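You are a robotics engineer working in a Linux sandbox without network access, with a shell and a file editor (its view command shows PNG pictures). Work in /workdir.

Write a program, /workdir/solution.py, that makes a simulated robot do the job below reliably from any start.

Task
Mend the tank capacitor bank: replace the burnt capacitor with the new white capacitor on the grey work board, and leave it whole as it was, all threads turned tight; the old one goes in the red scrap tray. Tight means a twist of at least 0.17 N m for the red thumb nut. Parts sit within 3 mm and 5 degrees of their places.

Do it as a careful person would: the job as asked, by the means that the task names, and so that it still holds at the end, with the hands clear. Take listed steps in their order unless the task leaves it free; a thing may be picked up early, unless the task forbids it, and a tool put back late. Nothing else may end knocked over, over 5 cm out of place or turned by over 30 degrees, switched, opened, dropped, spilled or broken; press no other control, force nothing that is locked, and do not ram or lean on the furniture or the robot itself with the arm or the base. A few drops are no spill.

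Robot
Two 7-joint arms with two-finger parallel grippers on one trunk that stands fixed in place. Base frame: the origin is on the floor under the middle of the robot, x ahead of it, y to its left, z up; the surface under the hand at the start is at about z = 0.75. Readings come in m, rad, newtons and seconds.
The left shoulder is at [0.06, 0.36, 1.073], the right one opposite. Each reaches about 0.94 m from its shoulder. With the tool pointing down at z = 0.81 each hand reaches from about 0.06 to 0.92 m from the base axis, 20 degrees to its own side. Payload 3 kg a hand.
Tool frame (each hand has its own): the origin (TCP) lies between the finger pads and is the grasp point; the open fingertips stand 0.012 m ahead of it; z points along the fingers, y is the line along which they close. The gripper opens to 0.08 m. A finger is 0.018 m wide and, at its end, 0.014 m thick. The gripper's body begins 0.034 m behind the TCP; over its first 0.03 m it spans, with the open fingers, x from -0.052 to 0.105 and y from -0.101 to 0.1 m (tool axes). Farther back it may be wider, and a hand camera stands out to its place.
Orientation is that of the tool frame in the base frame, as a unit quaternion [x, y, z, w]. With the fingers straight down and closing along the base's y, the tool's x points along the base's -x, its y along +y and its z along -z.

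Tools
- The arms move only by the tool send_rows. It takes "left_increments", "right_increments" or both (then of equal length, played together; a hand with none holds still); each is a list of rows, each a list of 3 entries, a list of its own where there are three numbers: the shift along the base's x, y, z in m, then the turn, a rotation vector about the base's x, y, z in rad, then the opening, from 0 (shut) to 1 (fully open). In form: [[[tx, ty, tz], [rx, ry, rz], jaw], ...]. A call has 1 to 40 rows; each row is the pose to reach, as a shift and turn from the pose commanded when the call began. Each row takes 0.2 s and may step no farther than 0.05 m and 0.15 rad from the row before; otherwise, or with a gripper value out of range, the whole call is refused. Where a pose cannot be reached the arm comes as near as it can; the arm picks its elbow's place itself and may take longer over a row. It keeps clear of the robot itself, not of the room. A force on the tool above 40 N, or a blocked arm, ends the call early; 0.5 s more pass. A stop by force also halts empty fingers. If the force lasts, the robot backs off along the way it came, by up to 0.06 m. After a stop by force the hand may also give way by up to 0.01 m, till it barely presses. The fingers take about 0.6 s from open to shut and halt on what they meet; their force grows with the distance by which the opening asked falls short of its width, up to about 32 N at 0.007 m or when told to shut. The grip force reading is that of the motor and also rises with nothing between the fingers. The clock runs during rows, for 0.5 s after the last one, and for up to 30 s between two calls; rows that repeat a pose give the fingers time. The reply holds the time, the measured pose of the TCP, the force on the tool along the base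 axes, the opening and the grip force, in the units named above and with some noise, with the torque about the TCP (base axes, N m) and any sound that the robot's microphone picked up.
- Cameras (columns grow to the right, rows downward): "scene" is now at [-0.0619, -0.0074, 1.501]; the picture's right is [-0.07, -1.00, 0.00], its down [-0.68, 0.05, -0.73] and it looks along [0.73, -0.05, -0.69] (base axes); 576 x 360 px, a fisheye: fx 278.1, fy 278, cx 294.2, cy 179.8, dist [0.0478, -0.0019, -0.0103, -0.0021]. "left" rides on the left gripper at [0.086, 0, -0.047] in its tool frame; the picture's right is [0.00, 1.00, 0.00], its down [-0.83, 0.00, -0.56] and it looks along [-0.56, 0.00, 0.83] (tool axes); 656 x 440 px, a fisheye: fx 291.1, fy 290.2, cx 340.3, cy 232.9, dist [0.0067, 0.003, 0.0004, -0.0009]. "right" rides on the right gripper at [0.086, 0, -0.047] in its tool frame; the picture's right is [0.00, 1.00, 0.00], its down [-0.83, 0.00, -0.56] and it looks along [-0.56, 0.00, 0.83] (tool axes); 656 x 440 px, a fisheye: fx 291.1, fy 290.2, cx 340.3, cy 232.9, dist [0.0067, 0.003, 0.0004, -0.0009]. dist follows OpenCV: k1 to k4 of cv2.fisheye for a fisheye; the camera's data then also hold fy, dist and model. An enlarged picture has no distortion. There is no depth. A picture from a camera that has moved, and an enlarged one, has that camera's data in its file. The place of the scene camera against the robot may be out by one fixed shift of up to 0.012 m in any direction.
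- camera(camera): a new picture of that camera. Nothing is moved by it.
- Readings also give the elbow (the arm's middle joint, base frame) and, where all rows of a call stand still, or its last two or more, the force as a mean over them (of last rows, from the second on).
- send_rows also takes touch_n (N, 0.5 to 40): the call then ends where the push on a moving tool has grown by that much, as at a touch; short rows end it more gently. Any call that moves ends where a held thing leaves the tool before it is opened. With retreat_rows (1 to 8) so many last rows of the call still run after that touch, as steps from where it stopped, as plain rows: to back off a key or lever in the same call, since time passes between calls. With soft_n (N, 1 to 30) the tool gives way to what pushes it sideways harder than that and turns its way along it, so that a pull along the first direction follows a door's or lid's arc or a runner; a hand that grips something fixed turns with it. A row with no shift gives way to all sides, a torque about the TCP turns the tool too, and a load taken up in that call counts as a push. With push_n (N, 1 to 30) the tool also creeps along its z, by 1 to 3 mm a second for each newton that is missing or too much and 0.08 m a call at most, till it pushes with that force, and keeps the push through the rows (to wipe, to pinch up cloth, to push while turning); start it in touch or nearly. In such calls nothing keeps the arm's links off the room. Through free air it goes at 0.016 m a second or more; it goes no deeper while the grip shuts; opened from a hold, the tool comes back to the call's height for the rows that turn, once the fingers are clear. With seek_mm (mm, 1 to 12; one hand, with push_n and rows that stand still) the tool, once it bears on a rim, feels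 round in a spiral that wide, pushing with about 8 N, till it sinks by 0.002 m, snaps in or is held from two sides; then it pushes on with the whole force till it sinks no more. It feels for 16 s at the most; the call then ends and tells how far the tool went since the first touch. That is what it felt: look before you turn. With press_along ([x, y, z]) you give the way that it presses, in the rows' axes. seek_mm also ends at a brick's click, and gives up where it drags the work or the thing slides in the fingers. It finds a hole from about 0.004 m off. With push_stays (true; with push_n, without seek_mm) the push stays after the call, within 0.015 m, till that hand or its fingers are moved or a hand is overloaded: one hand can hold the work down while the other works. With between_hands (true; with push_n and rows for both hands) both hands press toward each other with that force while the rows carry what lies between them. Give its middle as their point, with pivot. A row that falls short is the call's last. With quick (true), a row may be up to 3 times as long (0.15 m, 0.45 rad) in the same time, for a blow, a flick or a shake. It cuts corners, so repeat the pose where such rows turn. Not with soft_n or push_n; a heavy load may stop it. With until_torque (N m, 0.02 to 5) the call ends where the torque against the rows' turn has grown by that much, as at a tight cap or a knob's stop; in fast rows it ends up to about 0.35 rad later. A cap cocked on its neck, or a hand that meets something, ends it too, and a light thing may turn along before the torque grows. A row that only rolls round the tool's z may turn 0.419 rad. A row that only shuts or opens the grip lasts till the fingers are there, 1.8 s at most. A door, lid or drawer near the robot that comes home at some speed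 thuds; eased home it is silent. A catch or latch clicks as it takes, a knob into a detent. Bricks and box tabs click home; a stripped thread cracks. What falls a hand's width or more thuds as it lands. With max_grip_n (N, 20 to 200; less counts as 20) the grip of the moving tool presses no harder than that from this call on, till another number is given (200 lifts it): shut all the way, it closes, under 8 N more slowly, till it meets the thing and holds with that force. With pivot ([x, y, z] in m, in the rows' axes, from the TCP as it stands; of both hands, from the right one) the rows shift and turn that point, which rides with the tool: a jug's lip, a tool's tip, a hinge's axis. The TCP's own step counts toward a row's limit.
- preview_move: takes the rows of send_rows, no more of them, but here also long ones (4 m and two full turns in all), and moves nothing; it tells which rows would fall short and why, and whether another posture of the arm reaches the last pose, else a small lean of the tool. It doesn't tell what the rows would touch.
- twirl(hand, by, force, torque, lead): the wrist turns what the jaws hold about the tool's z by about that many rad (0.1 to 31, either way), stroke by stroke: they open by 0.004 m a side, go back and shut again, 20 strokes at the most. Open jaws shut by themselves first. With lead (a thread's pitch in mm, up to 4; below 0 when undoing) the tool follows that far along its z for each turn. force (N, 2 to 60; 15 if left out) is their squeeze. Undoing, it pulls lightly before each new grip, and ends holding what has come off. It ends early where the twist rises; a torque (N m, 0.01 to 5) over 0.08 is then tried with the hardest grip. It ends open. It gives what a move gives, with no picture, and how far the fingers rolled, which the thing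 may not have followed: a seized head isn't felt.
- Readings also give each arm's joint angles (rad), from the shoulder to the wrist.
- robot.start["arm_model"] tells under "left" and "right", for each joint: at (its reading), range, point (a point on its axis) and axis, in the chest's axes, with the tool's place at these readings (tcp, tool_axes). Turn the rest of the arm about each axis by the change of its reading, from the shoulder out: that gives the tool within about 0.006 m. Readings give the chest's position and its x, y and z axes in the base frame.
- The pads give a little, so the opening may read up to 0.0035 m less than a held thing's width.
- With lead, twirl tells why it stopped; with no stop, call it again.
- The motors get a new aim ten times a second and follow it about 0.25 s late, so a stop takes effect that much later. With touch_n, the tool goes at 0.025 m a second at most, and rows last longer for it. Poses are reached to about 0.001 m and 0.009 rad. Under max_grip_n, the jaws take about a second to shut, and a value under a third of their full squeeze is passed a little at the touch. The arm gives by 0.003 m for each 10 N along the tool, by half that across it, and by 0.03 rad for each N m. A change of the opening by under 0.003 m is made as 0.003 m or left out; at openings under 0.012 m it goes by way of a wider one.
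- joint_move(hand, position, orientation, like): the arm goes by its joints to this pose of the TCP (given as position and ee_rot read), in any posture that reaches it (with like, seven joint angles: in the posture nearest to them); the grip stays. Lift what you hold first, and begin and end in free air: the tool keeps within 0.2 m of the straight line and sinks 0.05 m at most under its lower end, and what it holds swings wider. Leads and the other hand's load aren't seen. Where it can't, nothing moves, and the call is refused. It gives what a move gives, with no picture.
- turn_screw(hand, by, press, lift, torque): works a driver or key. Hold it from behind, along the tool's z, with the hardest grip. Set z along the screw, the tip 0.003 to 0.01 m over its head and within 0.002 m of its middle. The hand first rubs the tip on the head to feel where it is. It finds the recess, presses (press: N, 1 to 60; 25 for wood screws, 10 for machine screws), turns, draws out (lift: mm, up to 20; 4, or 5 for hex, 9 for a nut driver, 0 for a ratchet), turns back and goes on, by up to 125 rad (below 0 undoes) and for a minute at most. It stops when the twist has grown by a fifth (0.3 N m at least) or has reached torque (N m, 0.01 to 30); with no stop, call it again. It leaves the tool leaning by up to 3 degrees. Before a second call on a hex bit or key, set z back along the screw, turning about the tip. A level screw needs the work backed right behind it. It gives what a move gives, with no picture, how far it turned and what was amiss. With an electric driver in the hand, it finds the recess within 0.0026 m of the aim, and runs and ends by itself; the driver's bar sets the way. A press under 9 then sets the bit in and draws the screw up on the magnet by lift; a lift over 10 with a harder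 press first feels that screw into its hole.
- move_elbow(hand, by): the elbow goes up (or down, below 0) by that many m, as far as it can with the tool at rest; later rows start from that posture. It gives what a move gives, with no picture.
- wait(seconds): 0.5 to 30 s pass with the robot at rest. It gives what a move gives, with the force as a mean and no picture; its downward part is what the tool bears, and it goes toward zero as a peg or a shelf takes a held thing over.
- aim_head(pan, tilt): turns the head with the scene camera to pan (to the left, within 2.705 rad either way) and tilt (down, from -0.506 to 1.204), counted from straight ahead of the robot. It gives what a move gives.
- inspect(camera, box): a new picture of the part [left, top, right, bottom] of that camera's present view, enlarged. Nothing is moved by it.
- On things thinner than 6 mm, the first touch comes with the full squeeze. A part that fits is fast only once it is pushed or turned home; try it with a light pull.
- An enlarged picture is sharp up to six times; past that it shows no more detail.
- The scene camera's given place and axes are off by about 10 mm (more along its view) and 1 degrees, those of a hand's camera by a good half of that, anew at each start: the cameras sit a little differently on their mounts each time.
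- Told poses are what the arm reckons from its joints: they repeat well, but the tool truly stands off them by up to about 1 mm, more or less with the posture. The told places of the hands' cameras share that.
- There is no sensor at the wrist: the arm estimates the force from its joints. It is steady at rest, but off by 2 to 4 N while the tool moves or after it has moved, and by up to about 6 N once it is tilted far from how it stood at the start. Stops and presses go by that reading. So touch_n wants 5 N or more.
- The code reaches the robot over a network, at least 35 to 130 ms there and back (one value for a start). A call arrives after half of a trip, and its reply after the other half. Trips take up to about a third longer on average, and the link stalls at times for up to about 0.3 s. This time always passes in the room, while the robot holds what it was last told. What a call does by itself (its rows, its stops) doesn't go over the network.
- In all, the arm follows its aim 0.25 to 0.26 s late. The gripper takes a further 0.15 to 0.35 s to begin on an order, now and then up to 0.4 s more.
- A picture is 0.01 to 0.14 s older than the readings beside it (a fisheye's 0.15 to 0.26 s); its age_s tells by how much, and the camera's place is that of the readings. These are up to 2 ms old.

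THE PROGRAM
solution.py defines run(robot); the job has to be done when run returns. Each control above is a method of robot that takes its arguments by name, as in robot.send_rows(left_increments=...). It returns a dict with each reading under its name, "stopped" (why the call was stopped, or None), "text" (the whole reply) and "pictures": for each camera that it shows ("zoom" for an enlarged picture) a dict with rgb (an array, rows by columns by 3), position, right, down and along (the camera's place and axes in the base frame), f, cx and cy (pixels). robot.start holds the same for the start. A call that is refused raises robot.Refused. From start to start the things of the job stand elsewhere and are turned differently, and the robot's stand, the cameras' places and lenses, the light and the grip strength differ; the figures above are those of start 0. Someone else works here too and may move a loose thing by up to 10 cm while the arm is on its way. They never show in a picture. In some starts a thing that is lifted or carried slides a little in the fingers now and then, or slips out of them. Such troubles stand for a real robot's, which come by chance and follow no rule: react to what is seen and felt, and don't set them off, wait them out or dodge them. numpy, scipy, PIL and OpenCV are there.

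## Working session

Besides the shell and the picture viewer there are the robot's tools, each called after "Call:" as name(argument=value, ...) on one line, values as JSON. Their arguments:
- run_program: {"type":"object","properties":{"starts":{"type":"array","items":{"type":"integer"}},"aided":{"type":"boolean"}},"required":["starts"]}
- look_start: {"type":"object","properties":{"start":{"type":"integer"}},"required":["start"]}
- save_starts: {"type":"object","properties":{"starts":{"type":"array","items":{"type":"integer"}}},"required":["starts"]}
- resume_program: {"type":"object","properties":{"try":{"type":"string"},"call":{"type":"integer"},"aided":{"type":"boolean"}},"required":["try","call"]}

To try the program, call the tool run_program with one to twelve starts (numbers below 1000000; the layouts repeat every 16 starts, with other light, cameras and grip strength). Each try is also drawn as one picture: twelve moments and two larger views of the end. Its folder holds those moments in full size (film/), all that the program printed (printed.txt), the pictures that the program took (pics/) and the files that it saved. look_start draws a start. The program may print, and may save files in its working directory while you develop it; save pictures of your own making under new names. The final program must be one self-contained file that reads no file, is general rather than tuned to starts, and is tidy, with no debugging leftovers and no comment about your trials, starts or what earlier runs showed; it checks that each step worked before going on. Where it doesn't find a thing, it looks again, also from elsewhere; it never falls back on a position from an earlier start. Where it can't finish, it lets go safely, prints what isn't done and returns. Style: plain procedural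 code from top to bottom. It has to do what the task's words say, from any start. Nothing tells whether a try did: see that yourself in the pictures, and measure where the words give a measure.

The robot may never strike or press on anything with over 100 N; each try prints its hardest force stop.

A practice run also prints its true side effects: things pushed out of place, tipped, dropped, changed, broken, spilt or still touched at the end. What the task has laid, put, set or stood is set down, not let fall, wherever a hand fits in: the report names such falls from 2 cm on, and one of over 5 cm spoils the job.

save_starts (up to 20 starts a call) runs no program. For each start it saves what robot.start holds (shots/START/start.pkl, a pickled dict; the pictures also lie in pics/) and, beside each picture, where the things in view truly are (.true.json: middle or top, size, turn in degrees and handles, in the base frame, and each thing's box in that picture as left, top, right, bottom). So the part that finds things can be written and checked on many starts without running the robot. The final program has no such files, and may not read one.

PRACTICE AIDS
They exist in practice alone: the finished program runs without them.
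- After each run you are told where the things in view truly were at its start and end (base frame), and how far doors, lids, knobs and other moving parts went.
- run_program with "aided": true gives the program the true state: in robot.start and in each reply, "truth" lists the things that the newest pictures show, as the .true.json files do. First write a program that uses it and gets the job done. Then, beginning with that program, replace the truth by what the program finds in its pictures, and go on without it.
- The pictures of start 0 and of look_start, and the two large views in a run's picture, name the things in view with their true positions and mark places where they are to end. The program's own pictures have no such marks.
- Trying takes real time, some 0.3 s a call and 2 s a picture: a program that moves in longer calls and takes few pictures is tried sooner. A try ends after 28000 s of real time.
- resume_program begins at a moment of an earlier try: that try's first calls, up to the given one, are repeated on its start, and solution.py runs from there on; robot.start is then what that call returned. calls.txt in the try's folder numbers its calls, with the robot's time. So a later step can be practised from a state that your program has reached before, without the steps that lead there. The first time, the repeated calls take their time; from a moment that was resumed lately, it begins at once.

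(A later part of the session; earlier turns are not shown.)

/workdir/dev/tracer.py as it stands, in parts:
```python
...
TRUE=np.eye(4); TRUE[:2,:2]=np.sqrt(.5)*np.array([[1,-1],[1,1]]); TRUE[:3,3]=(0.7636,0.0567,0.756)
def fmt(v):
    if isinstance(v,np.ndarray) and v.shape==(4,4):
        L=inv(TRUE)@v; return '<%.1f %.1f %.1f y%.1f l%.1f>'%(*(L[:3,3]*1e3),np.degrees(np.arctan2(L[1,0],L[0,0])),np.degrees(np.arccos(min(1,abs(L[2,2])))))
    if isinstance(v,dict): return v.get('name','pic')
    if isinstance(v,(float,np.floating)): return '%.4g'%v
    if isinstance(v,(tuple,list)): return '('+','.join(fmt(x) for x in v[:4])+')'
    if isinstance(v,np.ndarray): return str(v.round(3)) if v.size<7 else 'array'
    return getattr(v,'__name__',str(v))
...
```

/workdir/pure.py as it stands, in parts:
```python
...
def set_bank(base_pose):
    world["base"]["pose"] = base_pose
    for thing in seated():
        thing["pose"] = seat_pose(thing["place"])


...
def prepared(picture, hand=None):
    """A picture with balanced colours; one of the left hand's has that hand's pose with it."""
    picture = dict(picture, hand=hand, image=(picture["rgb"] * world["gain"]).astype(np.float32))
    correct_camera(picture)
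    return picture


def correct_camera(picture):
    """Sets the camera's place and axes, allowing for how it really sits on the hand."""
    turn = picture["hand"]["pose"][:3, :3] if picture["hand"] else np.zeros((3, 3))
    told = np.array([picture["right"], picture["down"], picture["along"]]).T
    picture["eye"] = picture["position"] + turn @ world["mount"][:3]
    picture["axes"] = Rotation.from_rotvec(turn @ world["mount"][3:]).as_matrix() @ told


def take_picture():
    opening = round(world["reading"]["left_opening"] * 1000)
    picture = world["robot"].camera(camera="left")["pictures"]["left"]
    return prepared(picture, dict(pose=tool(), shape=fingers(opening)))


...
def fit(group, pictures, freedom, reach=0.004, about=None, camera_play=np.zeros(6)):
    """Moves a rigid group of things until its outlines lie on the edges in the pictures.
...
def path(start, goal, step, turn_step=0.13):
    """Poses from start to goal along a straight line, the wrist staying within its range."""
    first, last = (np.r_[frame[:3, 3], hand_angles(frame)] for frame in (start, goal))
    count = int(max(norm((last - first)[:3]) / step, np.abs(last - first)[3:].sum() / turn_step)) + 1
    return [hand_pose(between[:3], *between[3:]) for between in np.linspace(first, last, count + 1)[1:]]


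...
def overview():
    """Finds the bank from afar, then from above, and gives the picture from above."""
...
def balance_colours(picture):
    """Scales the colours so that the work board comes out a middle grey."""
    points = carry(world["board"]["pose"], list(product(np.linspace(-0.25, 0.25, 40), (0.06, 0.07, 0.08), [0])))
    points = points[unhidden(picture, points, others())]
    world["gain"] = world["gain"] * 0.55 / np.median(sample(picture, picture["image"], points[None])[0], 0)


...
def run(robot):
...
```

```bash
cd /workdir; cat > dev/lg.py <<'EOF'
import pickle,cv2,numpy as np,importlib.util,sys,os
def load(path,n=None):
    out=[]
    with open(f'/workdir/runs/{path}/log.pkl','rb') as f:
        while n is None or len(out)<=n:
            try: out.append(pickle.load(f))
            except EOFError: break
    return out
def unpack(r):
    r=dict(r); r['pictures']={k:dict(p,rgb=cv2.imdecode(p['rgb'],1)) for k,p in (r.get('pictures') or {}).items()}; return r
def module(path='/workdir/pure.py'):
    sp=importlib.util.spec_from_file_location('S',path); S=importlib.util.module_from_spec(sp); sp.loader.exec_module(S); return S
class End(Exception): pass
class Replay:
    """gives the recorded replies in order, whatever is asked (of the same kind)"""
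    class Refused(Exception): pass
    def __init__(s,log,stop=None): s.log=log; s.n=0; s.start=unpack(log[0][2]); s.stop=stop or len(log)-1
    def __getattr__(s,name):
        def g(**k):
            if s.n>=s.stop: raise End('end')
            if s.log[s.n+1][0]!=name: raise End('call %d is %s, asked %s'%(s.n+1,s.log[s.n+1][0],name))
            s.n+=1; return unpack(s.log[s.n][2])
        return g
sys.path.insert(0,'/workdir/dev')
from tracer import fmt,TRUE,attach
EOF
cat > dev/t20.py <<'EOF'
from lg import *
S=module(); W=S.world
def setup(run):
    L=load(run,14); R=Replay(L); got={}
    def sv(guard,nuts):
        p=S.overview(); S.balance_colours(p); ps=[S.prepared(p,p['hand'])]
        for i in range(R.n+1,13):
            if L[i][0]=='camera': W['reading']=L[i-1][2]; R.n=i-1; ps.append(S.take_picture())
        got.update(ps=ps,guard=guard,nuts=nuts); raise End()
    S.survey_bank=sv
    try: S.run(R)
    except End: pass
    return got['ps'],got['guard'],got['nuts']
if __name__=='__main__':
  for s in (0,1,2,3,4,5,7,8,9,10,13,14):
    ps,guard,nuts=setup('012_start%d'%s); rough=W['base']['pose'].copy(); print(s,'rough',fmt(rough))
    for name,order,play in (('orig',(0,1,2,3,4),0.06),('mix',(0,3,4,1,2),0.06),('mix',(0,3,4,1,2),0.2),('mix',(0,3,4,1,2),1)):
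        W['mount']=np.zeros(6); S.set_bank(rough); [S.correct_camera(p) for p in ps]; o=[]
        for k in range(1,6):
            [S.correct_camera(p) for p in ps]
            f,sh=S.fit([W['base'],guard,*nuts],[ps[i] for i in order[:k]],(0.02,0.02,0,0,0,0.1),reach=0.016,camera_play=np.array(S.CAMERA_PLAY)*play); S.set_bank(f); o.append('%.2f'%sh)
        print('   ',name,play,fmt(f),(W['mount']*1e3).round(1),*o)
EOF
cd dev; time python3 t20.py
```

```text
0 rough <-5.1 3.2 0.0 y-0.2 l0.0>
    orig 0.06 <-0.5 0.2 0.0 y-0.2 l0.0> [ 2.1  4.3  1.5  0.7 -3.4 -1.6] 0.95 0.89 0.92 0.94 0.94
    mix 0.06 <-0.5 0.2 0.0 y-0.1 l0.0> [ 2.1  4.3  1.5  0.7 -3.4 -1.6] 0.95 0.97 0.96 0.93 0.94
    mix 0.2 <-0.5 0.2 0.0 y-0.2 l0.0> [ 2.2  4.3  1.6  0.9 -3.7 -1.5] 0.95 0.97 0.96 0.93 0.94
    mix 1 <-0.5 0.2 0.0 y-0.2 l0.0> [ 2.2  4.3  1.6  0.9 -3.7 -1.5] 0.95 0.97 0.96 0.93 0.94
1 rough <4.7 8.5 0.0 y-0.3 l0.0>
    orig 0.06 <0.7 0.2 -0.0 y-0.2 l0.0> [-3.3 -5.2 -2.  -1.1  4.3 -0.2] 0.96 0.97 0.97 0.95 0.94
    mix 0.06 <0.7 0.2 -0.0 y-0.2 l0.0> [-3.3 -5.2 -2.  -1.1  4.3 -0.2] 0.96 0.93 0.92 0.93 0.94
    mix 0.2 <0.7 0.2 -0.0 y-0.2 l0.0> [-3.3 -5.3 -2.  -1.4  4.6 -0.5] 0.96 0.93 0.92 0.93 0.94
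    mix 1 <0.7 0.2 0.0 y-0.2 l0.0> [-3.3 -5.3 -2.  -1.4  4.6 -0.5] 0.96 0.93 0.92 0.93 0.94
2 rough <-4.9 14.6 0.0 y-2.1 l0.0>
    orig 0.06 <0.0 1.6 -0.0 y0.0 l0.0> [  4.9   6.3 -19.5   0.9  -1.6  -7. ] 0.90 0.92 0.92 0.94 0.93
    mix 0.06 <0.0 1.6 -0.0 y0.0 l0.0> [  4.9   6.3 -19.5   0.9  -1.6  -7. ] 0.90 0.95 0.92 0.92 0.93
    mix 0.2 <0.0 1.6 -0.0 y0.1 l0.0> [  5.    6.3 -19.5   1.1  -1.9  -7.5] 0.90 0.95 0.92 0.92 0.93
    mix 1 <0.0 1.6 -0.0 y0.1 l0.0> [  5.    6.3 -19.5   1.1  -2.   -7.5] 0.90 0.95 0.92 0.92 0.93
3 rough <2.6 7.5 0.0 y-0.0 l0.0>
    orig 0.06 <-0.4 -0.6 -0.0 y0.1 l0.0> [  5.9  -3.5 -14.5   7.5  -4.6   0.8] 0.94 0.96 0.96 0.96 0.96
    mix 0.06 <-0.4 -0.6 -0.0 y0.1 l0.0> [  5.9  -3.5 -14.5   7.5  -4.6   0.8] 0.94 0.96 0.95 0.95 0.96
    mix 0.2 <-0.4 -0.6 -0.0 y0.1 l0.0> [  6.1  -3.5 -14.5   7.8  -5.2   0.7] 0.94 0.96 0.95 0.95 0.96
    mix 1 <-0.4 -0.6 -0.0 y0.1 l0.0> [  6.1  -3.5 -14.5   7.8  -5.2   0.7] 0.94 0.96 0.95 0.95 0.96
4 rough <0.8 7.2 0.0 y-0.7 l0.0>
    orig 0.06 <0.9 0.6 -0.0 y-0.1 l0.0> [ 2.  -2.3 -2.9 -4.  -3.1 -5.7] 0.92 0.90 0.92 0.94 0.93
    mix 0.06 <0.9 0.6 -0.0 y-0.1 l0.0> [ 2.  -2.3 -2.9 -4.  -3.1 -5.6] 0.92 0.96 0.93 0.92 0.93
    mix 0.2 <0.9 0.6 -0.0 y-0.1 l0.0> [ 2.1 -2.5 -2.9 -4.3 -3.4 -6.2] 0.93 0.96 0.93 0.92 0.93
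    mix 1 <0.9 0.6 -0.0 y-0.1 l0.0> [ 2.1 -2.5 -2.9 -4.4 -3.4 -6.3] 0.93 0.96 0.93 0.92 0.93
5 rough <-10.6 -1.0 0.0 y0.0 l0.0>
    orig 0.06 <0.2 -0.9 -0.0 y0.0 l0.0> [ 6.5  9.7 -2.5 -2.8  2.6  1. ] 0.94 0.96 0.96 0.96 0.95
    mix 0.06 <0.2 -0.9 -0.0 y0.0 l0.0> [ 6.5  9.7 -2.5 -2.8  2.6  1. ] 0.94 0.96 0.94 0.95 0.95
    mix 0.2 <0.2 -0.9 -0.0 y-0.0 l0.0> [ 6.5  9.8 -2.5 -2.5  2.5  1.4] 0.94 0.96 0.94 0.95 0.95
    mix 1 <0.2 -0.9 -0.0 y-0.0 l0.0> [ 6.5  9.8 -2.5 -2.5  2.5  1.4] 0.94 0.96 0.94 0.95 0.95
7 rough <-0.5 9.9 0.0 y-0.7 l0.0>
    orig 0.06 <1.1 -0.4 0.0 y-0.1 l0.0> [-4.9  1.8  1.5  2.3 -3.8 -9.5] 0.93 0.95 0.96 0.97 0.92
    mix 0.06 <1.1 -0.4 0.0 y-0.1 l0.0> [-4.9  1.8  1.5  2.3 -3.8 -9.5] 0.93 0.95 0.88 0.91 0.92
    mix 0.2 <1.1 -0.4 0.0 y-0.1 l0.0> [ -4.9   1.7   1.6   2.3  -4.  -10.2] 0.93 0.95 0.88 0.91 0.92
    mix 1 <1.1 -0.4 0.0 y-0.1 l0.0> [ -4.9   1.7   1.6   2.3  -4.  -10.3] 0.93 0.95 0.88 0.91 0.92
8 rough <-4.9 11.3 0.0 y-0.5 l0.0>
    orig 0.06 <-0.9 -0.6 -0.0 y-0.1 l0.0> [ -1.2   3.8  -4.7   1.6 -15.3  -2.1] 0.97 0.97 0.98 0.98 0.96
    mix 0.06 <-0.9 -0.6 -0.0 y-0.1 l0.0> [ -1.2   3.8  -4.7   1.6 -15.3  -2.1] 0.97 0.99 0.95 0.95 0.96
    mix 0.2 <-0.9 -0.6 -0.0 y-0.1 l0.0> [ -1.    3.8  -4.6   1.7 -16.1  -2. ] 0.98 0.99 0.95 0.96 0.96
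    mix 1 <-0.9 -0.6 0.0 y-0.1 l0.0> [ -1.    3.8  -4.6   1.7 -16.2  -2.1] 0.98 0.99 0.95 0.96 0.96
9 rough <3.1 12.7 0.0 y0.2 l0.0>
    orig 0.06 <-0.5 -1.1 0.0 y-0.2 l0.0> [ -9.9  -3.6   4.6 -10.9   1.9   8.9] 0.94 0.96 0.96 0.97 0.96
    mix 0.06 <-0.5 -1.1 0.0 y-0.2 l0.0> [ -9.9  -3.6   4.6 -10.9   1.9   8.9] 0.94 0.97 0.95 0.95 0.96
    mix 0.2 <-0.5 -1.1 0.0 y-0.3 l0.0> [-10.   -3.6   4.6 -11.2   2.4   9.5] 0.94 0.97 0.95 0.95 0.96
    mix 1 <-0.5 -1.1 -0.0 y-0.3 l0.0> [-10.   -3.5   4.6 -11.3   2.5   9.6] 0.94 0.97 0.95 0.95 0.96
10 rough <2.2 4.8 0.0 y-0.1 l0.0>
    orig 0.06 <-0.0 -1.0 0.0 y-0.2 l0.0> [-4.4 -0.6  7.8 -2.1  0.2  6.3] 0.97 0.97 0.97 0.98 0.95
    mix 0.06 <-0.0 -1.0 0.0 y-0.2 l0.0> [-4.4 -0.6  7.8 -2.2  0.2  6.2] 0.97 0.98 0.94 0.95 0.95
    mix 0.2 <0.0 -1.1 0.0 y-0.3 l0.0> [-4.5 -0.6  7.8 -2.2  0.4  7. ] 0.97 0.98 0.94 0.95 0.96
    mix 1 <0.0 -1.1 0.0 y-0.3 l0.0> [-4.5 -0.5  7.8 -2.2  0.5  7.1] 0.97 0.98 0.94 0.95 0.96
13 rough <1.1 11.2 0.0 y-0.6 l0.0>
    orig 0.06 <-0.7 0.1 0.0 y-0.3 l0.0> [-7.5 -1.3  9.2 -9.5 -8.2 -1.3] 0.94 0.95 0.96 0.97 0.96
    mix 0.06 <-0.7 0.1 0.0 y-0.3 l0.0> [-7.5 -1.3  9.2 -9.5 -8.2 -1.3] 0.94 0.97 0.94 0.95 0.96
    mix 0.2 <-0.7 0.2 0.0 y-0.3 l0.0> [-7.5 -1.4  9.2 -9.9 -8.5 -1.8] 0.93 0.97 0.94 0.95 0.96
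    mix 1 <-0.7 0.2 0.0 y-0.3 l0.0> [-7.5 -1.4  9.2 -9.9 -8.5 -1.8] 0.93 0.97 0.94 0.95 0.96
14 rough <-0.1 2.3 0.0 y-0.5 l0.0>
    orig 0.06 <-0.6 -0.1 -0.0 y-0.2 l0.0> [ 8.  -1.5 -7.8  1.5  1.5  2.1] 0.93 0.89 0.92 0.93 0.94
    mix 0.06 <-0.6 -0.1 -0.0 y-0.2 l0.0> [ 8.  -1.5 -7.8  1.5  1.5  2.1] 0.93 0.96 0.94 0.92 0.94
    mix 0.2 <-0.6 -0.1 -0.0 y-0.2 l0.0> [ 8.  -1.5 -7.8  1.6  1.3  2.2] 0.93 0.96 0.94 0.92 0.94
    mix 1 <-0.6 -0.1 -0.0 y-0.2 l0.0> [ 8.1 -1.5 -7.8  1.6  1.3  2.3] 0.93 0.96 0.94 0.92 0.94
real	1m6.899s
user	1m4.913s
sys	0m0.427s
```

```bash
cd /workdir; cut -c1-170 runs/012_start2/trace.txt | grep -v "track_load\| aim " | head -150
```

```text
   1.4 1    bank_in (pic,pic,pic) = <-4.8 12.4 0.0 y0.9 l0.0> 
   4.3 3    bank_in (pic) = <-4.9 14.6 0.0 y-2.1 l0.0> 
  19.9 12    survey_bank guard (nut 1,nut 2) = (pic,pic,pic,pic) <0.0 1.6 -0.0 y0.1 l0.0> mount [  5.    6.3 -19.5   1.1  -2.   -7.5] share 0.9272 gain [0.75 0.77 0.84]
  26.3 14    sink 0.8658 0.03 = -0.0011 F[-0.9, -0.2, 1.6]
  27.5 15    gauge_height nut 1 = None table 0.7489
  27.5 15    darkest (capacitor 1,capacitor 2,capacitor 3,capacitor 4) (pic,pic,pic,pic) = capacitor 2 
  27.5 15    search scrap tray (pic) = (<-256.5 34.8 -1.1 y0.7 l0.0>,0.9908) 
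  27.5 15    search scrap tray (pic) = (<-260.5 35.2 -1.1 y0.8 l0.0>,0.9845) 
  27.5 15    search scrap tray (pic) = (<-256.8 36.3 -1.1 y0.0 l0.0>,0.9816) 
  27.5 15    search scrap tray (pic) = (<-261.0 37.4 -1.1 y-1.9 l0.0>,0.9099) 
  27.5 15    spot scrap tray (pic,pic,pic,pic) = None <-256.5 34.8 -1.1 y0.7 l0.0> board <0.2 1.9 -1.1 y0.1 l0.0>
  27.5 15    search new capacitor (pic) = (<425.4 -54.6 -7.1 y-43.8 l0.0>,0.6704) 
  27.5 15    search new capacitor (pic) = (<-158.8 -22.6 -1.1 y-61.5 l0.0>,0.8688) 
  27.5 15    search new capacitor (pic) = (<-159.5 -21.5 -1.1 y-34.6 l0.0>,0.9065) 
  27.5 15    search new capacitor (pic) = (<-159.7 -21.5 -1.1 y-42.5 l0.0>,0.9241) 
  27.5 15    search new capacitor (pic) = (<-160.7 -21.0 -1.1 y-54.5 l0.0>,0.8046) 
  27.5 15    spot new capacitor (pic,pic,pic,pic) = None <-159.7 -21.5 -1.1 y-42.5 l0.0> board <0.2 1.9 -1.1 y0.1 l0.0>
  27.5 15 > transfer nut 1 parked
  35.3 18    track_bank = True <0.7 2.1 -1.1 y0.2 l0.0> 1
  97.2 35    lift nut 1 = None grip [-0.  -0.  14.3]
 107.7 40    sink 0.7702 0.008 = -0.000815 F[-2.7, 0.7, 2.5]
 110.2 43 > transfer nut 2 parked
 115.3 45    track_bank = True <0.3 1.7 -1.1 y-0.1 l0.0> 1
 178.8 62    lift nut 2 = None grip [ 0.  -0.  13.8]
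 188.1 67    sink 0.7683 0.008 = 0.0004526 F[-2.7, 2.5, 1.3]
 190.5 70 > transfer guard parked
 193.8 72    track_bank = True <0.1 2.1 -1.1 y0.0 l0.0> 1
 200.6 76    lift guard = None grip [-0.3 -0.  17.4]
 206.6 80    sink 0.767 0.008 = -0.0005758 F[0.0, 3.1, 1.1]
 209.0 83 > transfer sleeve 1 parked
 212.2 85    track_bank = True <0.4 2.0 -1.1 y-0.0 l0.0> 1
 214.1 87    track_bank = True <0.1 2.1 -1.1 y-0.1 l0.0> 1
 216.0 89    track_bank = True <0.3 2.2 -1.1 y-0.0 l0.0> 1
 223.0 93    lift sleeve 1 = None grip [-0.1  0.  19.8]
 228.8 97    sink 0.7739 0.008 = 0.0007509 F[-2.1, 0.7, 2.4]
 231.0 100 > transfer sleeve 2 parked
 234.0 102    track_bank = True <0.3 1.7 -1.1 y0.3 l0.0> 1
 241.1 106    lift sleeve 2 = None grip [-0.6  0.  19. ]
 252.5 114    sink 0.7728 0.008 = 0.0009834 F[0.0, 0.5, 0.4]
 254.7 117 > transfer bus bar parked
 257.2 119    track_bank = True <0.4 1.9 -1.1 y0.2 l0.0> 1
 264.1 123    lift bus bar = None grip [-0.2  0.  21.1]
 270.0 127    sink 0.7699 0.008 = 4.108e-05 F[-1.6, 2.1, 1.1]
 272.2 130    search sleeve 2 (pic) = (<-48.7 77.8 -1.1 y1.0 l0.0>,0.6479) 
 272.2 130 > transfer burnt capacitor tray
 276.1 132    track_bank = True <0.4 1.2 -1.1 y0.1 l0.0> 1
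 282.0 136    lift burnt capacitor = None grip [ 0.6 -0.  42.2]
 290.9 142    sink 0.8154 0.008 = -0.0008114 F[-1.2, 1.0, -0.6]
 293.3 145 > transfer new capacitor (-0.018,0.014)
 301.4 151    lift new capacitor = None grip [ 0.9  0.  41.7]
 305.2 153    track_bank = True <0.0 1.7 -1.1 y0.1 l0.0> 0.9707
 308.3 155    sink 0.8108 0.008 = -0.0004116 F[-0.3, 1.0, 0.6]
 310.7 158    track_bank = True <0.0 2.0 -1.1 y0.1 l0.0> 0.887
 310.7 158    height_on_stud new capacitor = 0.01292 
 310.7 158 > transfer bus bar (0,0.06)
 320.0 164    lift bus bar = None grip [-0.3  0.  20.6]
 322.8 166    track_bank = True <0.3 1.6 -1.1 y0.1 l0.0> 0.9428
 327.2 168    sink 0.8356 0.008 = -0.0003383 F[-1.2, 2.3, -1.5]
 329.6 171    track_bank = True <0.2 2.3 -1.1 y0.2 l0.0> 0.984
 329.6 171    height_on_stud bus bar = 0.0599 
 329.6 171 > transfer sleeve 2 (0.084,0.063)
 337.8 177    lift sleeve 2 = None grip [ 0.2  0.  14.8]
 341.3 179    track_bank = True <0.5 2.1 -1.1 y0.2 l0.0> 0.976
 346.5 182    sink 0.8328 0.008 = 0.0004222 F[-0.7, 2.2, 5.9]
 348.7 185    track_bank = True <0.5 1.7 -1.1 y0.2 l0.0> 0.9607
 348.7 185    height_on_stud sleeve 2 = 0.06368 
 348.7 185 > transfer sleeve 1 (-0.084,0.063)
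 358.5 191    lift sleeve 1 = None grip [ 0.3 -0.  14.3]
 361.9 193    track_bank = True <0.3 1.8 -1.1 y0.1 l0.0> 0.9611
 366.2 195    sink 0.8323 0.008 = 0.0004241 F[-0.5, 2.4, 2.3]
 369.1 198    track_bank = True <0.2 1.6 -1.1 y0.1 l0.0> 1
 369.1 198    height_on_stud sleeve 1 = 0.06368 
 369.1 198 > transfer guard (0,0.081)
 378.1 204    lift guard = None grip [-0.7 -0.  17.8]
 381.1 206    track_bank = True <0.4 2.2 -1.1 y0.2 l0.0> 1
 384.6 208    sink 0.8533 0.008 = -0.0005929 F[0.0, 0.0, 1.4]
 387.1 211    track_bank = True <0.3 2.1 -1.1 y0.1 l0.0> 1
 387.1 211    height_on_stud guard = 0.08147 
 387.1 211 > transfer nut 2 (0.084,0.0908)
 395.7 217    lift nut 2 = None grip [-0.  -0.  13.7]
 398.6 219    track_bank = True <0.0 2.2 -1.1 y0.3 l0.0> 1
 401.5 221    sink 0.8597 0.008 = 0.0002201 F[-2.6, 0.4, 0.7]
 403.7 224    track_bank = True <0.2 2.2 -1.1 y0.4 l0.0> 1
 403.7 224    height_on_stud nut 2 = 0.09123 
 403.7 224 > transfer nut 1 (-0.084,0.0908)
 411.8 230    lift nut 1 = None grip [ 0.7 -0.  16.4]
 415.2 232    track_bank = True <-0.1 2.3 -1.1 y0.1 l0.0> 0.9841
 419.3 235    sink 0.8618 0.008 = -0.00114 F[-2.0, 3.4, 2.7]
 421.7 238    track_bank = True <-0.5 2.9 -1.1 y-0.4 l0.0> 1
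 421.7 238    height_on_stud nut 1 = 0.09079 
 421.7 238 > run_down nut 1
 426.3 240    track_bank = True <-0.5 2.9 -1.1 y-0.3 l0.0> 1
 426.3 240    height_on_stud nut 1 = 0.09006 
 474.3 255    track_bank = True <-1.0 3.5 -1.1 y-0.8 l0.0> 1
 474.3 255    height_on_stud nut 1 = 0.0858 
 474.3 255 > run_down nut 2
 476.5 257    track_bank = True <-1.4 3.7 -1.1 y-0.9 l0.0> 1
 476.5 257    height_on_stud nut 2 = 0.0902 
 527.2 272    track_bank = True <-0.2 5.6 -1.1 y0.3 l0.0> 1
 527.2 272    height_on_stud nut 2 = 0.08605 
 527.2 272 > tighten nut 2
 528.7 274    track_bank = True <-0.3 5.6 -1.1 y0.3 l0.0> 1
 571.0 284 > tighten nut 1
 576.1 286    track_bank = True <0.8 6.4 -1.1 y0.4 l0.0> 1
 619.2 296 > tighten nut 2
 625.5 299    track_bank = True <-0.1 6.6 -1.1 y-0.3 l0.0> 1
 649.9 305 > tighten nut 1
 654.9 307    track_bank = True <-0.3 6.8 -1.1 y-0.9 l0.0> 1
 678.9 313 > withdraw
```

```bash
cd /workdir; cat > dev/calls.py <<'EOF'
from lg import *
import re
from scipy.spatial.transform import Rotation as Rot
def show(run,a,b):
    L=load(run)
    for i in range(a,min(b,len(L))):
        n,k,r=L[i]
        if n=='camera': print(i,'camera'); continue
        if 'refused' in r: print(i,n,r); continue
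        d=''
        if n=='send_rows' and 'left_increments' in k:
            rows=k['left_increments']; d='%d rows to %s rz %.2f jaw %.0f %s'%(len(rows),(np.array(rows[-1][0])*1e3).round(1),rows[-1][1][2],rows[-1][2]*80,{x:y for x,y in k.items() if x!='left_increments'} or '')
        if n=='twirl': d=' | '.join(l for l in r['text'].split('\n') if re.match('fingers|strokes|stopped',l))[:110]
        if 'left_position' not in r: print(i,n,r['text'][:100]); continue
        P=np.linalg.inv(TRUE)@np.r_[r['left_position'],1]
        print(i,r['t'],d or n,'->',(P[:3]*1e3).round(1),'o%.1f'%(r['left_opening']*1e3),'F',r['left_wrist_force'],'Tz',r['left_wrist_torque'][2],(r['stopped'] or '')[:50],'SOUND' if 'sound' in r['text'] else '')
if __name__=='__main__': show(sys.argv[1],int(sys.argv[2]),int(sys.argv[3]))
EOF
cd dev; python3 calls.py 012_start2 272 317; for s in 4 7 9 13; do echo == $s; python3 calls.py 012_start$s 250 330 | grep -E "fingers|rz -5.40" | tail -14 | cut -c1-200 | sed -e 's/rows to.*rz//' -e 's/stopped: the twist at the wrist rose to the torque asked for/ROSE/'; done
```

```text
272 camera
273 528.7 3 rows to [-2.   3.6  0.9] rz -0.00 jaw 36  -> [ 82.9   5.9 140.5] o35.9 F [-0.6, 1.6, 0.1] Tz -0.08  
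274 camera
275 530.0 3 rows to [  0.4   0.7 -10.6] rz -0.00 jaw 36  -> [ 83.8   6.4 129.9] o35.9 F [-0.6, 1.1, 0.8] Tz -0.08  
276 531.8 6 rows to [  0.   0. -30.] rz 0.00 jaw 36 {'touch_n': 7} -> [84.4  6.5 99.8] o35.9 F [-1.5, 0.2, 0.0] Tz -0.12  
277 536.0 16 rows to [-0.  -0.  -1.2] rz -5.40 jaw 0  -> [84.6  7.3 98.9] o23.5 F [1.5, 1.8, 1.1] Tz 0.01  
278 539.2 9 rows to [0.  0.  0.2] rz 2.70 jaw 36  -> [84.9  6.  99. ] o36.5 F [-3.9, 0.0, 1.3] Tz -0.03  
279 546.5 fingers rolled: 1.501 | strokes: 2 -> [85.4  6.2 99. ] o37.5 F [-2.0, 1.8, -0.3] Tz -0.17  
280 549.8 13 rows to [0. 0. 0.] rz 4.20 jaw 36  -> [85.6  5.9 99.1] o37.5 F [-0.4, 0.6, 1.8] Tz 0.07  
281 554.2 16 rows to [-0.  -0.  -1.2] rz -5.40 jaw 0  -> [85.3  6.6 97.9] o23.5 F [-1.1, 0.1, -0.1] Tz -0.14  
282 557.0 9 rows to [0.  0.  0.8] rz 2.70 jaw 36  -> [85.5  6.3 98.8] o36.5 F [-0.1, 2.5, 0.6] Tz -0.07  
283 569.8 fingers rolled: 0.035 | strokes: 2 | stopped: the twist at the wrist rose to the torque asked for -> [85.1  6.4 98.6] o37.5 F [-0.2, 1.0, 0.7] Tz -0.01 the twist at the wrist rose to the torque asked fo 
284 571.0 3 rows to [ 0.  0. 30.] rz 0.00 jaw 36  -> [ 85.1   6.6 128.7] o37.5 F [-1.4, 0.9, 0.4] Tz -0.05  
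285 576.1 22 rows to [-118.7 -120.8   11. ] rz 2.57 jaw 36  -> [-83.9   4.6 139.4] o37.5 F [-0.2, -0.3, 0.9] Tz 0.03  
286 camera
287 577.5 3 rows to [-0.3  1.4 -9.7] rz 0.00 jaw 36  -> [-83.7   6.4 129.8] o37.5 F [0.8, 1.7, 0.1] Tz -0.11  
288 579.5 7 rows to [  0.    0.  -30.1] rz -0.00 jaw 36 {'touch_n': 7} -> [-83.3   6.2 100. ] o37.5 F [-1.9, -0.3, -0.5] Tz -0.06  
289 583.7 16 rows to [-0.  -0.  -1.2] rz -5.40 jaw 0  -> [-82.4   6.2  99.2] o24.0 F [1.7, 3.9, 1.7] Tz -0.02  
290 586.5 9 rows to [-0.  -0.  -0.4] rz 2.70 jaw 36  -> [-82.9   5.6  98.4] o35.9 F [-3.2, 0.7, -0.6] Tz -0.07  
291 595.1 fingers rolled: 1.501 | strokes: 2 -> [-82.9   6.2  97.2] o37.5 F [-2.3, 0.7, -1.3] Tz -0.18  
292 598.3 13 rows to [0. 0. 0.] rz 4.20 jaw 36  -> [-83.4   6.5  98.1] o37.5 F [-2.3, -0.6, 1.0] Tz -0.16  
293 602.5 16 rows to [-0.  -0.  -1.2] rz -5.40 jaw 0  -> [-82.9   6.5  96.9] o24.0 F [-1.8, 4.5, 2.9] Tz 0.27  
294 605.4 9 rows to [0.  0.  1.8] rz 2.70 jaw 36  -> [-83.3   6.1  98.8] o36.7 F [-2.4, -1.1, 0.3] Tz -0.04  
295 618.0 fingers rolled: 0.0 | strokes: 2 | stopped: the twist at the wrist rose to the torque asked for -> [-83.3   6.1  97.8] o37.5 F [-2.0, 0.1, 0.1] Tz -0.04 the twist at the wrist rose to the torque asked fo 
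296 619.2 3 rows to [ 0.  0. 30.] rz 0.00 jaw 36  -> [-83.3   5.8 128.3] o37.5 F [-0.5, 0.0, 3.5] Tz -0.08  
297 624.2 22 rows to [113.  114.5   9.9] rz 2.77 jaw 36  -> [ 77.2   6.8 137.3] o37.5 F [-0.9, 0.3, 1.6] Tz 0.08  
298 625.5 3 rows to [5.1 5.2 0.5] rz 0.13 jaw 36  -> [ 84.9   7.5 137.9] o37.5 F [-2.2, -0.1, 1.3] Tz -0.01  
299 camera
300 626.8 3 rows to [ 0.3 -1.7 -9.2] rz -0.01 jaw 36  -> [ 83.9   5.7 128.9] o37.5 F [-2.7, 1.2, 0.6] Tz -0.12  
301 628.8 7 rows to [  0.    0.  -30.2] rz 0.00 jaw 36 {'touch_n': 7} -> [83.7  5.9 99.4] o37.5 F [-1.0, 1.1, 0.9] Tz -0.08  
302 633.0 16 rows to [-0.  -0.  -1.2] rz -5.40 jaw 0  -> [83.9  6.2 98.2] o23.5 F [-2.7, 0.7, 2.1] Tz 0.23  
303 635.8 9 rows to [0.  0.  0.5] rz 2.70 jaw 36  -> [84.5  5.9 97.8] o36.7 F [-1.3, 1.4, 0.3] Tz -0.05  
304 648.6 fingers rolled: 0.035 | strokes: 2 | stopped: the twist at the wrist rose to the torque asked for -> [84.4  5.6 97.9] o37.5 F [-1.9, 1.0, -1.1] Tz -0.1 the twist at the wrist rose to the torque asked fo 
305 649.9 3 rows to [ 0.  0. 30.] rz 0.00 jaw 36  -> [ 84.2   5.7 128. ] o37.5 F [-0.9, 1.1, 0.5] Tz -0.09  
306 654.9 22 rows to [-120.  -118.1   10.7] rz 2.57 jaw 36  -> [-83.9   7.1 139.1] o37.5 F [-0.9, 1.9, 2.1] Tz -0.03  
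307 camera
308 656.2 3 rows to [ -1.    0.5 -10.4] rz 0.00 jaw 36  -> [-84.    8.3 128.9] o37.5 F [0.1, 1.0, 0.2] Tz 0.02  
309 658.2 7 rows to [  0.    0.  -30.2] rz -0.00 jaw 36 {'touch_n': 7} -> [-83.9   8.3  98.7] o37.5 F [-0.6, 3.0, 1.1] Tz 0.08  
310 662.5 16 rows to [-0.  -0.  -1.2] rz -5.40 jaw 0  -> [-83.4   8.4  97.4] o24.0 F [2.5, -0.4, -0.6] Tz 0.35  
311 665.1 9 rows to [0.  0.  1.3] rz 2.70 jaw 36  -> [-83.9   8.6  97.9] o36.7 F [-0.3, -0.5, 0.2] Tz -0.07  
312 677.7 fingers rolled: 0.0 | strokes: 2 | stopped: the twist at the wrist rose to the torque asked for -> [-84.1   8.4  98.4] o37.5 F [-1.6, 1.8, 2.0] Tz -0.07 the twist at the wrist rose to the torque asked fo 
313 678.9 3 rows to [ 0.  0. 30.] rz 0.00 jaw 36  -> [-84.4   8.2 128.7] o37.5 F [-1.7, 0.4, -1.2] Tz -0.01  
314 680.1 1 rows to [0. 0. 0.] rz 0.00 jaw 50  -> [-84.4   8.2 128.6] o49.7 F [-1.7, 0.3, -1.2] Tz -0.01  
315 681.3 3 rows to [ 0.   0.  14.3] rz 0.00 jaw 50 {'touch_n': 20} -> [-84.2   8.1 143. ] o49.7 F [-1.6, 0.2, -0.1] Tz -0.05  
316 682.5 3 rows to [ 0.   0.  99.9] rz -0.00 jaw 50  -> [-84.1   8.7 242.5] o49.7 F [-1.6, 0.2, 0.3] Tz 0.11  
== 4
268 527.4 16  -5.40 jaw 0  -> [ 85.8   1.8 102.8] o23.7 F [-5.3, -0.8, 4.4] Tz -0.03  
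270 536.2 16  -5.40 jaw 0  -> [ 85.8   1.8 101.8] o23.7 F [-7.1, -0.5, 1.7] Tz -0.19  
272 545.6 16  -5.40 jaw 0  -> [ 86.1   1.3 100.7] o24.1 F [0.8, -4.4, 1.6] Tz -0.16  
274 554.9 16  -5.40 jaw 0  -> [ 85.8   1.7 100.2] o23.8 F [0.7, -3.7, 0.5] Tz -0.27  
283 570.8 16  -5.40 jaw 0  -> [86.1  2.  99.3] o23.7 F [-5.1, 0.4, 2.9] Tz -0.12  
285 590.7 fingers rolled: 0.646 | strokes: 2 | ROSE -> [85.9  1.3 98.6] o37.4 F [0.1, -0.5, -0.5] Tz -0.14 the twist at the wrist rose to the to
287 597.5 16  -5.40 jaw 0  -> [86.3  1.2 97.7] o23.7 F [1.4, -0.9, -0.1] Tz 0.21  
289 613.0 fingers rolled: 0.035 | strokes: 2 | ROSE -> [86.3  1.2 99.2] o37.6 F [1.0, -1.7, -0.1] Tz -0.02 the twist at the wrist rose to the to
295 627.1 16  -5.40 jaw 0  -> [-81.7   2.   99.4] o23.5 F [0.4, -2.9, 1.5] Tz 0.18  
297 642.5 fingers rolled: 0.035 | strokes: 2 | ROSE -> [-81.2   2.2  98.7] o37.4 F [1.0, 0.1, 0.0] Tz 0.01 the twist at the wrist rose to the to
304 657.6 16  -5.40 jaw 0  -> [86.2  1.6 98.8] o23.7 F [-1.2, -3.1, 0.6] Tz 0.15  
306 673.1 fingers rolled: 0.035 | strokes: 2 | ROSE -> [86.3  1.4 99.4] o37.6 F [0.8, -2.0, -1.1] Tz -0.05 the twist at the wrist rose to the to
312 687.2 16  -5.40 jaw 0  -> [-82.2   2.4  98.7] o23.7 F [0.3, -4.0, -1.0] Tz -0.04  
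314 703.2 fingers rolled: 0.035 | strokes: 2 | ROSE -> [-82.4   3.   99.3] o37.4 F [0.9, 0.2, -0.4] Tz -0.26 the twist at the wrist rose to the 
== 7
271 498.5 16  -5.40 jaw 0  -> [ 86.5  -0.9 101. ] o23.7 F [2.9, -0.1, 0.3] Tz 0.05  
273 507.2 16  -5.40 jaw 0  -> [ 86.8  -0.8 101.3] o24.0 F [0.6, 0.3, 0.2] Tz 0.14  
282 522.1 16  -5.40 jaw 0  -> [ 87.    1.4 100.3] o24.0 F [-8.1, 0.7, 3.5] Tz -0.03  
284 533.1 fingers rolled: 1.501 | strokes: 2 -> [88.9  3.3 99.3] o37.6 F [-0.7, -0.3, 0.6] Tz 0.2  
286 540.5 16  -5.40 jaw 0  -> [87.6  3.2 98.1] o23.7 F [-4.8, -0.7, 1.6] Tz 0.37  
288 555.7 fingers rolled: 0.035 | strokes: 2 | ROSE -> [ 88.5   3.5 100. ] o37.6 F [-0.9, 0.3, 0.9] Tz -0.02 the twist at the wrist rose to the 
294 568.9 16  -5.40 jaw 0  -> [-80.   -0.1  99.8] o24.2 F [-0.4, -1.2, 1.7] Tz 0.18  
296 579.4 fingers rolled: 1.501 | strokes: 2 -> [-80.   -0.3  99.9] o37.9 F [-1.8, -1.1, 0.7] Tz -0.01  
298 586.6 16  -5.40 jaw 0  -> [-80.4  -0.1  99.6] o24.2 F [-0.5, -1.1, 0.0] Tz 0.22  
300 602.3 fingers rolled: 0.0 | strokes: 2 | ROSE -> [-80.5  -0.3  99.3] o37.1 F [-1.0, -0.8, 0.5] Tz 0.01 the twist at the wrist rose to the to
307 616.9 16  -5.40 jaw 0  -> [88.4  1.3 99.1] o23.7 F [-2.0, -0.2, 0.8] Tz 0.08  
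309 632.1 fingers rolled: 0.035 | strokes: 2 | ROSE -> [89.   1.  99.3] o37.8 F [-1.7, -2.8, 1.0] Tz 0.02 the twist at the wrist rose to the tor
317 646.9 16  -5.40 jaw 0  -> [-79.4   4.2  99.2] o23.8 F [-1.4, -0.5, 3.4] Tz 0.41  
319 662.3 fingers rolled: 0.0 | strokes: 2 | ROSE -> [-80.5   5.2  99.1] o37.8 F [-0.6, 0.6, 0.2] Tz 0.16 the twist at the wrist rose to the tor
== 9
270 499.3 16  -5.40 jaw 0  -> [ 84.5  -2.9 103.2] o23.5 F [3.2, 0.0, 0.2] Tz -0.02  
272 508.2 16  -5.40 jaw 0  -> [ 85.3  -2.1 100.4] o23.7 F [3.9, 2.6, -1.3] Tz 0.07  
274 517.0 16  -5.40 jaw 0  -> [ 85.6  -1.6 102.1] o23.9 F [4.2, 1.7, 0.0] Tz 0.1  
276 525.7 16  -5.40 jaw 0  -> [85.7 -1.6 99.4] o23.5 F [3.4, 3.6, -0.4] Tz 0.08  
287 541.9 16  -5.40 jaw 0  -> [ 85.7   0.7 100.2] o23.8 F [0.0, 0.5, 2.5] Tz 0.13  
289 560.0 fingers rolled: 0.489 | strokes: 2 | ROSE -> [84.6  0.8 99.2] o37.9 F [-0.2, -0.3, -0.5] Tz 0.04 the twist at the wrist rose to the to
291 566.8 16  -5.40 jaw 0  -> [85.8  1.2 98. ] o23.7 F [-1.2, 2.9, -0.6] Tz 0.08  
293 582.1 fingers rolled: 0.035 | strokes: 2 | ROSE -> [86.6  1.9 99.7] o37.5 F [-0.9, -0.5, -0.6] Tz 0.04 the twist at the wrist rose to the to
299 595.6 16  -5.40 jaw 0  -> [-82.2   0.  100. ] o23.5 F [-4.4, 4.1, 2.5] Tz 0.44  
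301 612.2 fingers rolled: 0.035 | strokes: 2 | ROSE -> [-83.   -1.3  99.3] o37.5 F [-0.2, -0.6, -1.0] Tz -0.03 the twist at the wrist rose to th
308 627.5 16  -5.40 jaw 0  -> [85.6 -0.1 98.8] o23.5 F [-0.1, 1.9, -1.0] Tz 0.42  
310 642.9 fingers rolled: 0.017 | strokes: 2 | ROSE -> [85.8 -0.3 99.3] o37.5 F [-0.9, -0.1, 0.9] Tz 0.0 the twist at the wrist rose to the torq
316 656.2 16  -5.40 jaw 0  -> [-82.6  -1.7  99.1] o23.7 F [-1.4, 0.3, 0.6] Tz 0.22  
318 671.5 fingers rolled: 0.035 | strokes: 2 | ROSE -> [-82.7  -0.6  99.8] o37.5 F [-0.2, -1.3, -0.3] Tz 0.06 the twist at the wrist rose to the
== 13
266 509.9 16  -5.40 jaw 0  -> [ 84.1   0.3 101.8] o24.0 F [2.9, -0.3, 2.2] Tz -0.1  
268 518.3 16  -5.40 jaw 0  -> [84.4  0.8 99.7] o23.6 F [1.0, 2.6, 1.6] Tz -0.04  
277 533.3 16  -5.40 jaw 0  -> [ 84.4   3.5 100.1] o23.8 F [-2.9, 2.1, 1.5] Tz -0.11  
279 543.6 fingers rolled: 1.501 | strokes: 2 -> [83.2  5.3 99.1] o37.6 F [0.6, 0.6, 0.3] Tz -0.04  
281 551.0 16  -5.40 jaw 0  -> [83.9  5.5 98.3] o23.6 F [5.3, 1.1, 0.0] Tz 0.08  
283 567.2 fingers rolled: 0.035 | strokes: 2 | ROSE -> [83.9  5.7 99.1] o37.6 F [0.0, -0.1, 0.3] Tz 0.01 the twist at the wrist rose to the torq
289 580.5 16  -5.40 jaw 0  -> [-84.3   3.5 100. ] o23.6 F [0.6, 1.2, 0.4] Tz 0.16  
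291 592.1 fingers rolled: 1.501 | strokes: 2 -> [-85.1   3.5 100. ] o37.6 F [-0.1, -0.7, -0.1] Tz 0.12  
293 599.4 16  -5.40 jaw 0  -> [-84.5   4.3  98.9] o23.8 F [-0.3, 0.9, 0.6] Tz 0.19  
295 615.5 fingers rolled: 0.017 | strokes: 2 | ROSE -> [-84.6   4.1  99.1] o37.6 F [0.1, 1.8, 0.3] Tz 0.0 the twist at the wrist rose to the tor
302 630.5 16  -5.40 jaw 0  -> [83.1  5.2 99.1] o23.6 F [-0.8, 1.0, 0.6] Tz 0.18  
304 645.9 fingers rolled: 0.035 | strokes: 2 | ROSE -> [83.8  5.7 99.1] o37.6 F [1.3, 1.1, 0.3] Tz -0.03 the twist at the wrist rose to the torq
310 659.4 16  -5.40 jaw 0  -> [-85.1   5.1  98.8] o24.0 F [-1.0, 1.2, 3.6] Tz 0.08  
312 675.5 fingers rolled: 0.017 | strokes: 2 | ROSE -> [-85.3   5.3  98.8] o37.6 F [0.0, 1.7, 0.7] Tz -0.02 the twist at the wrist rose to the t
```

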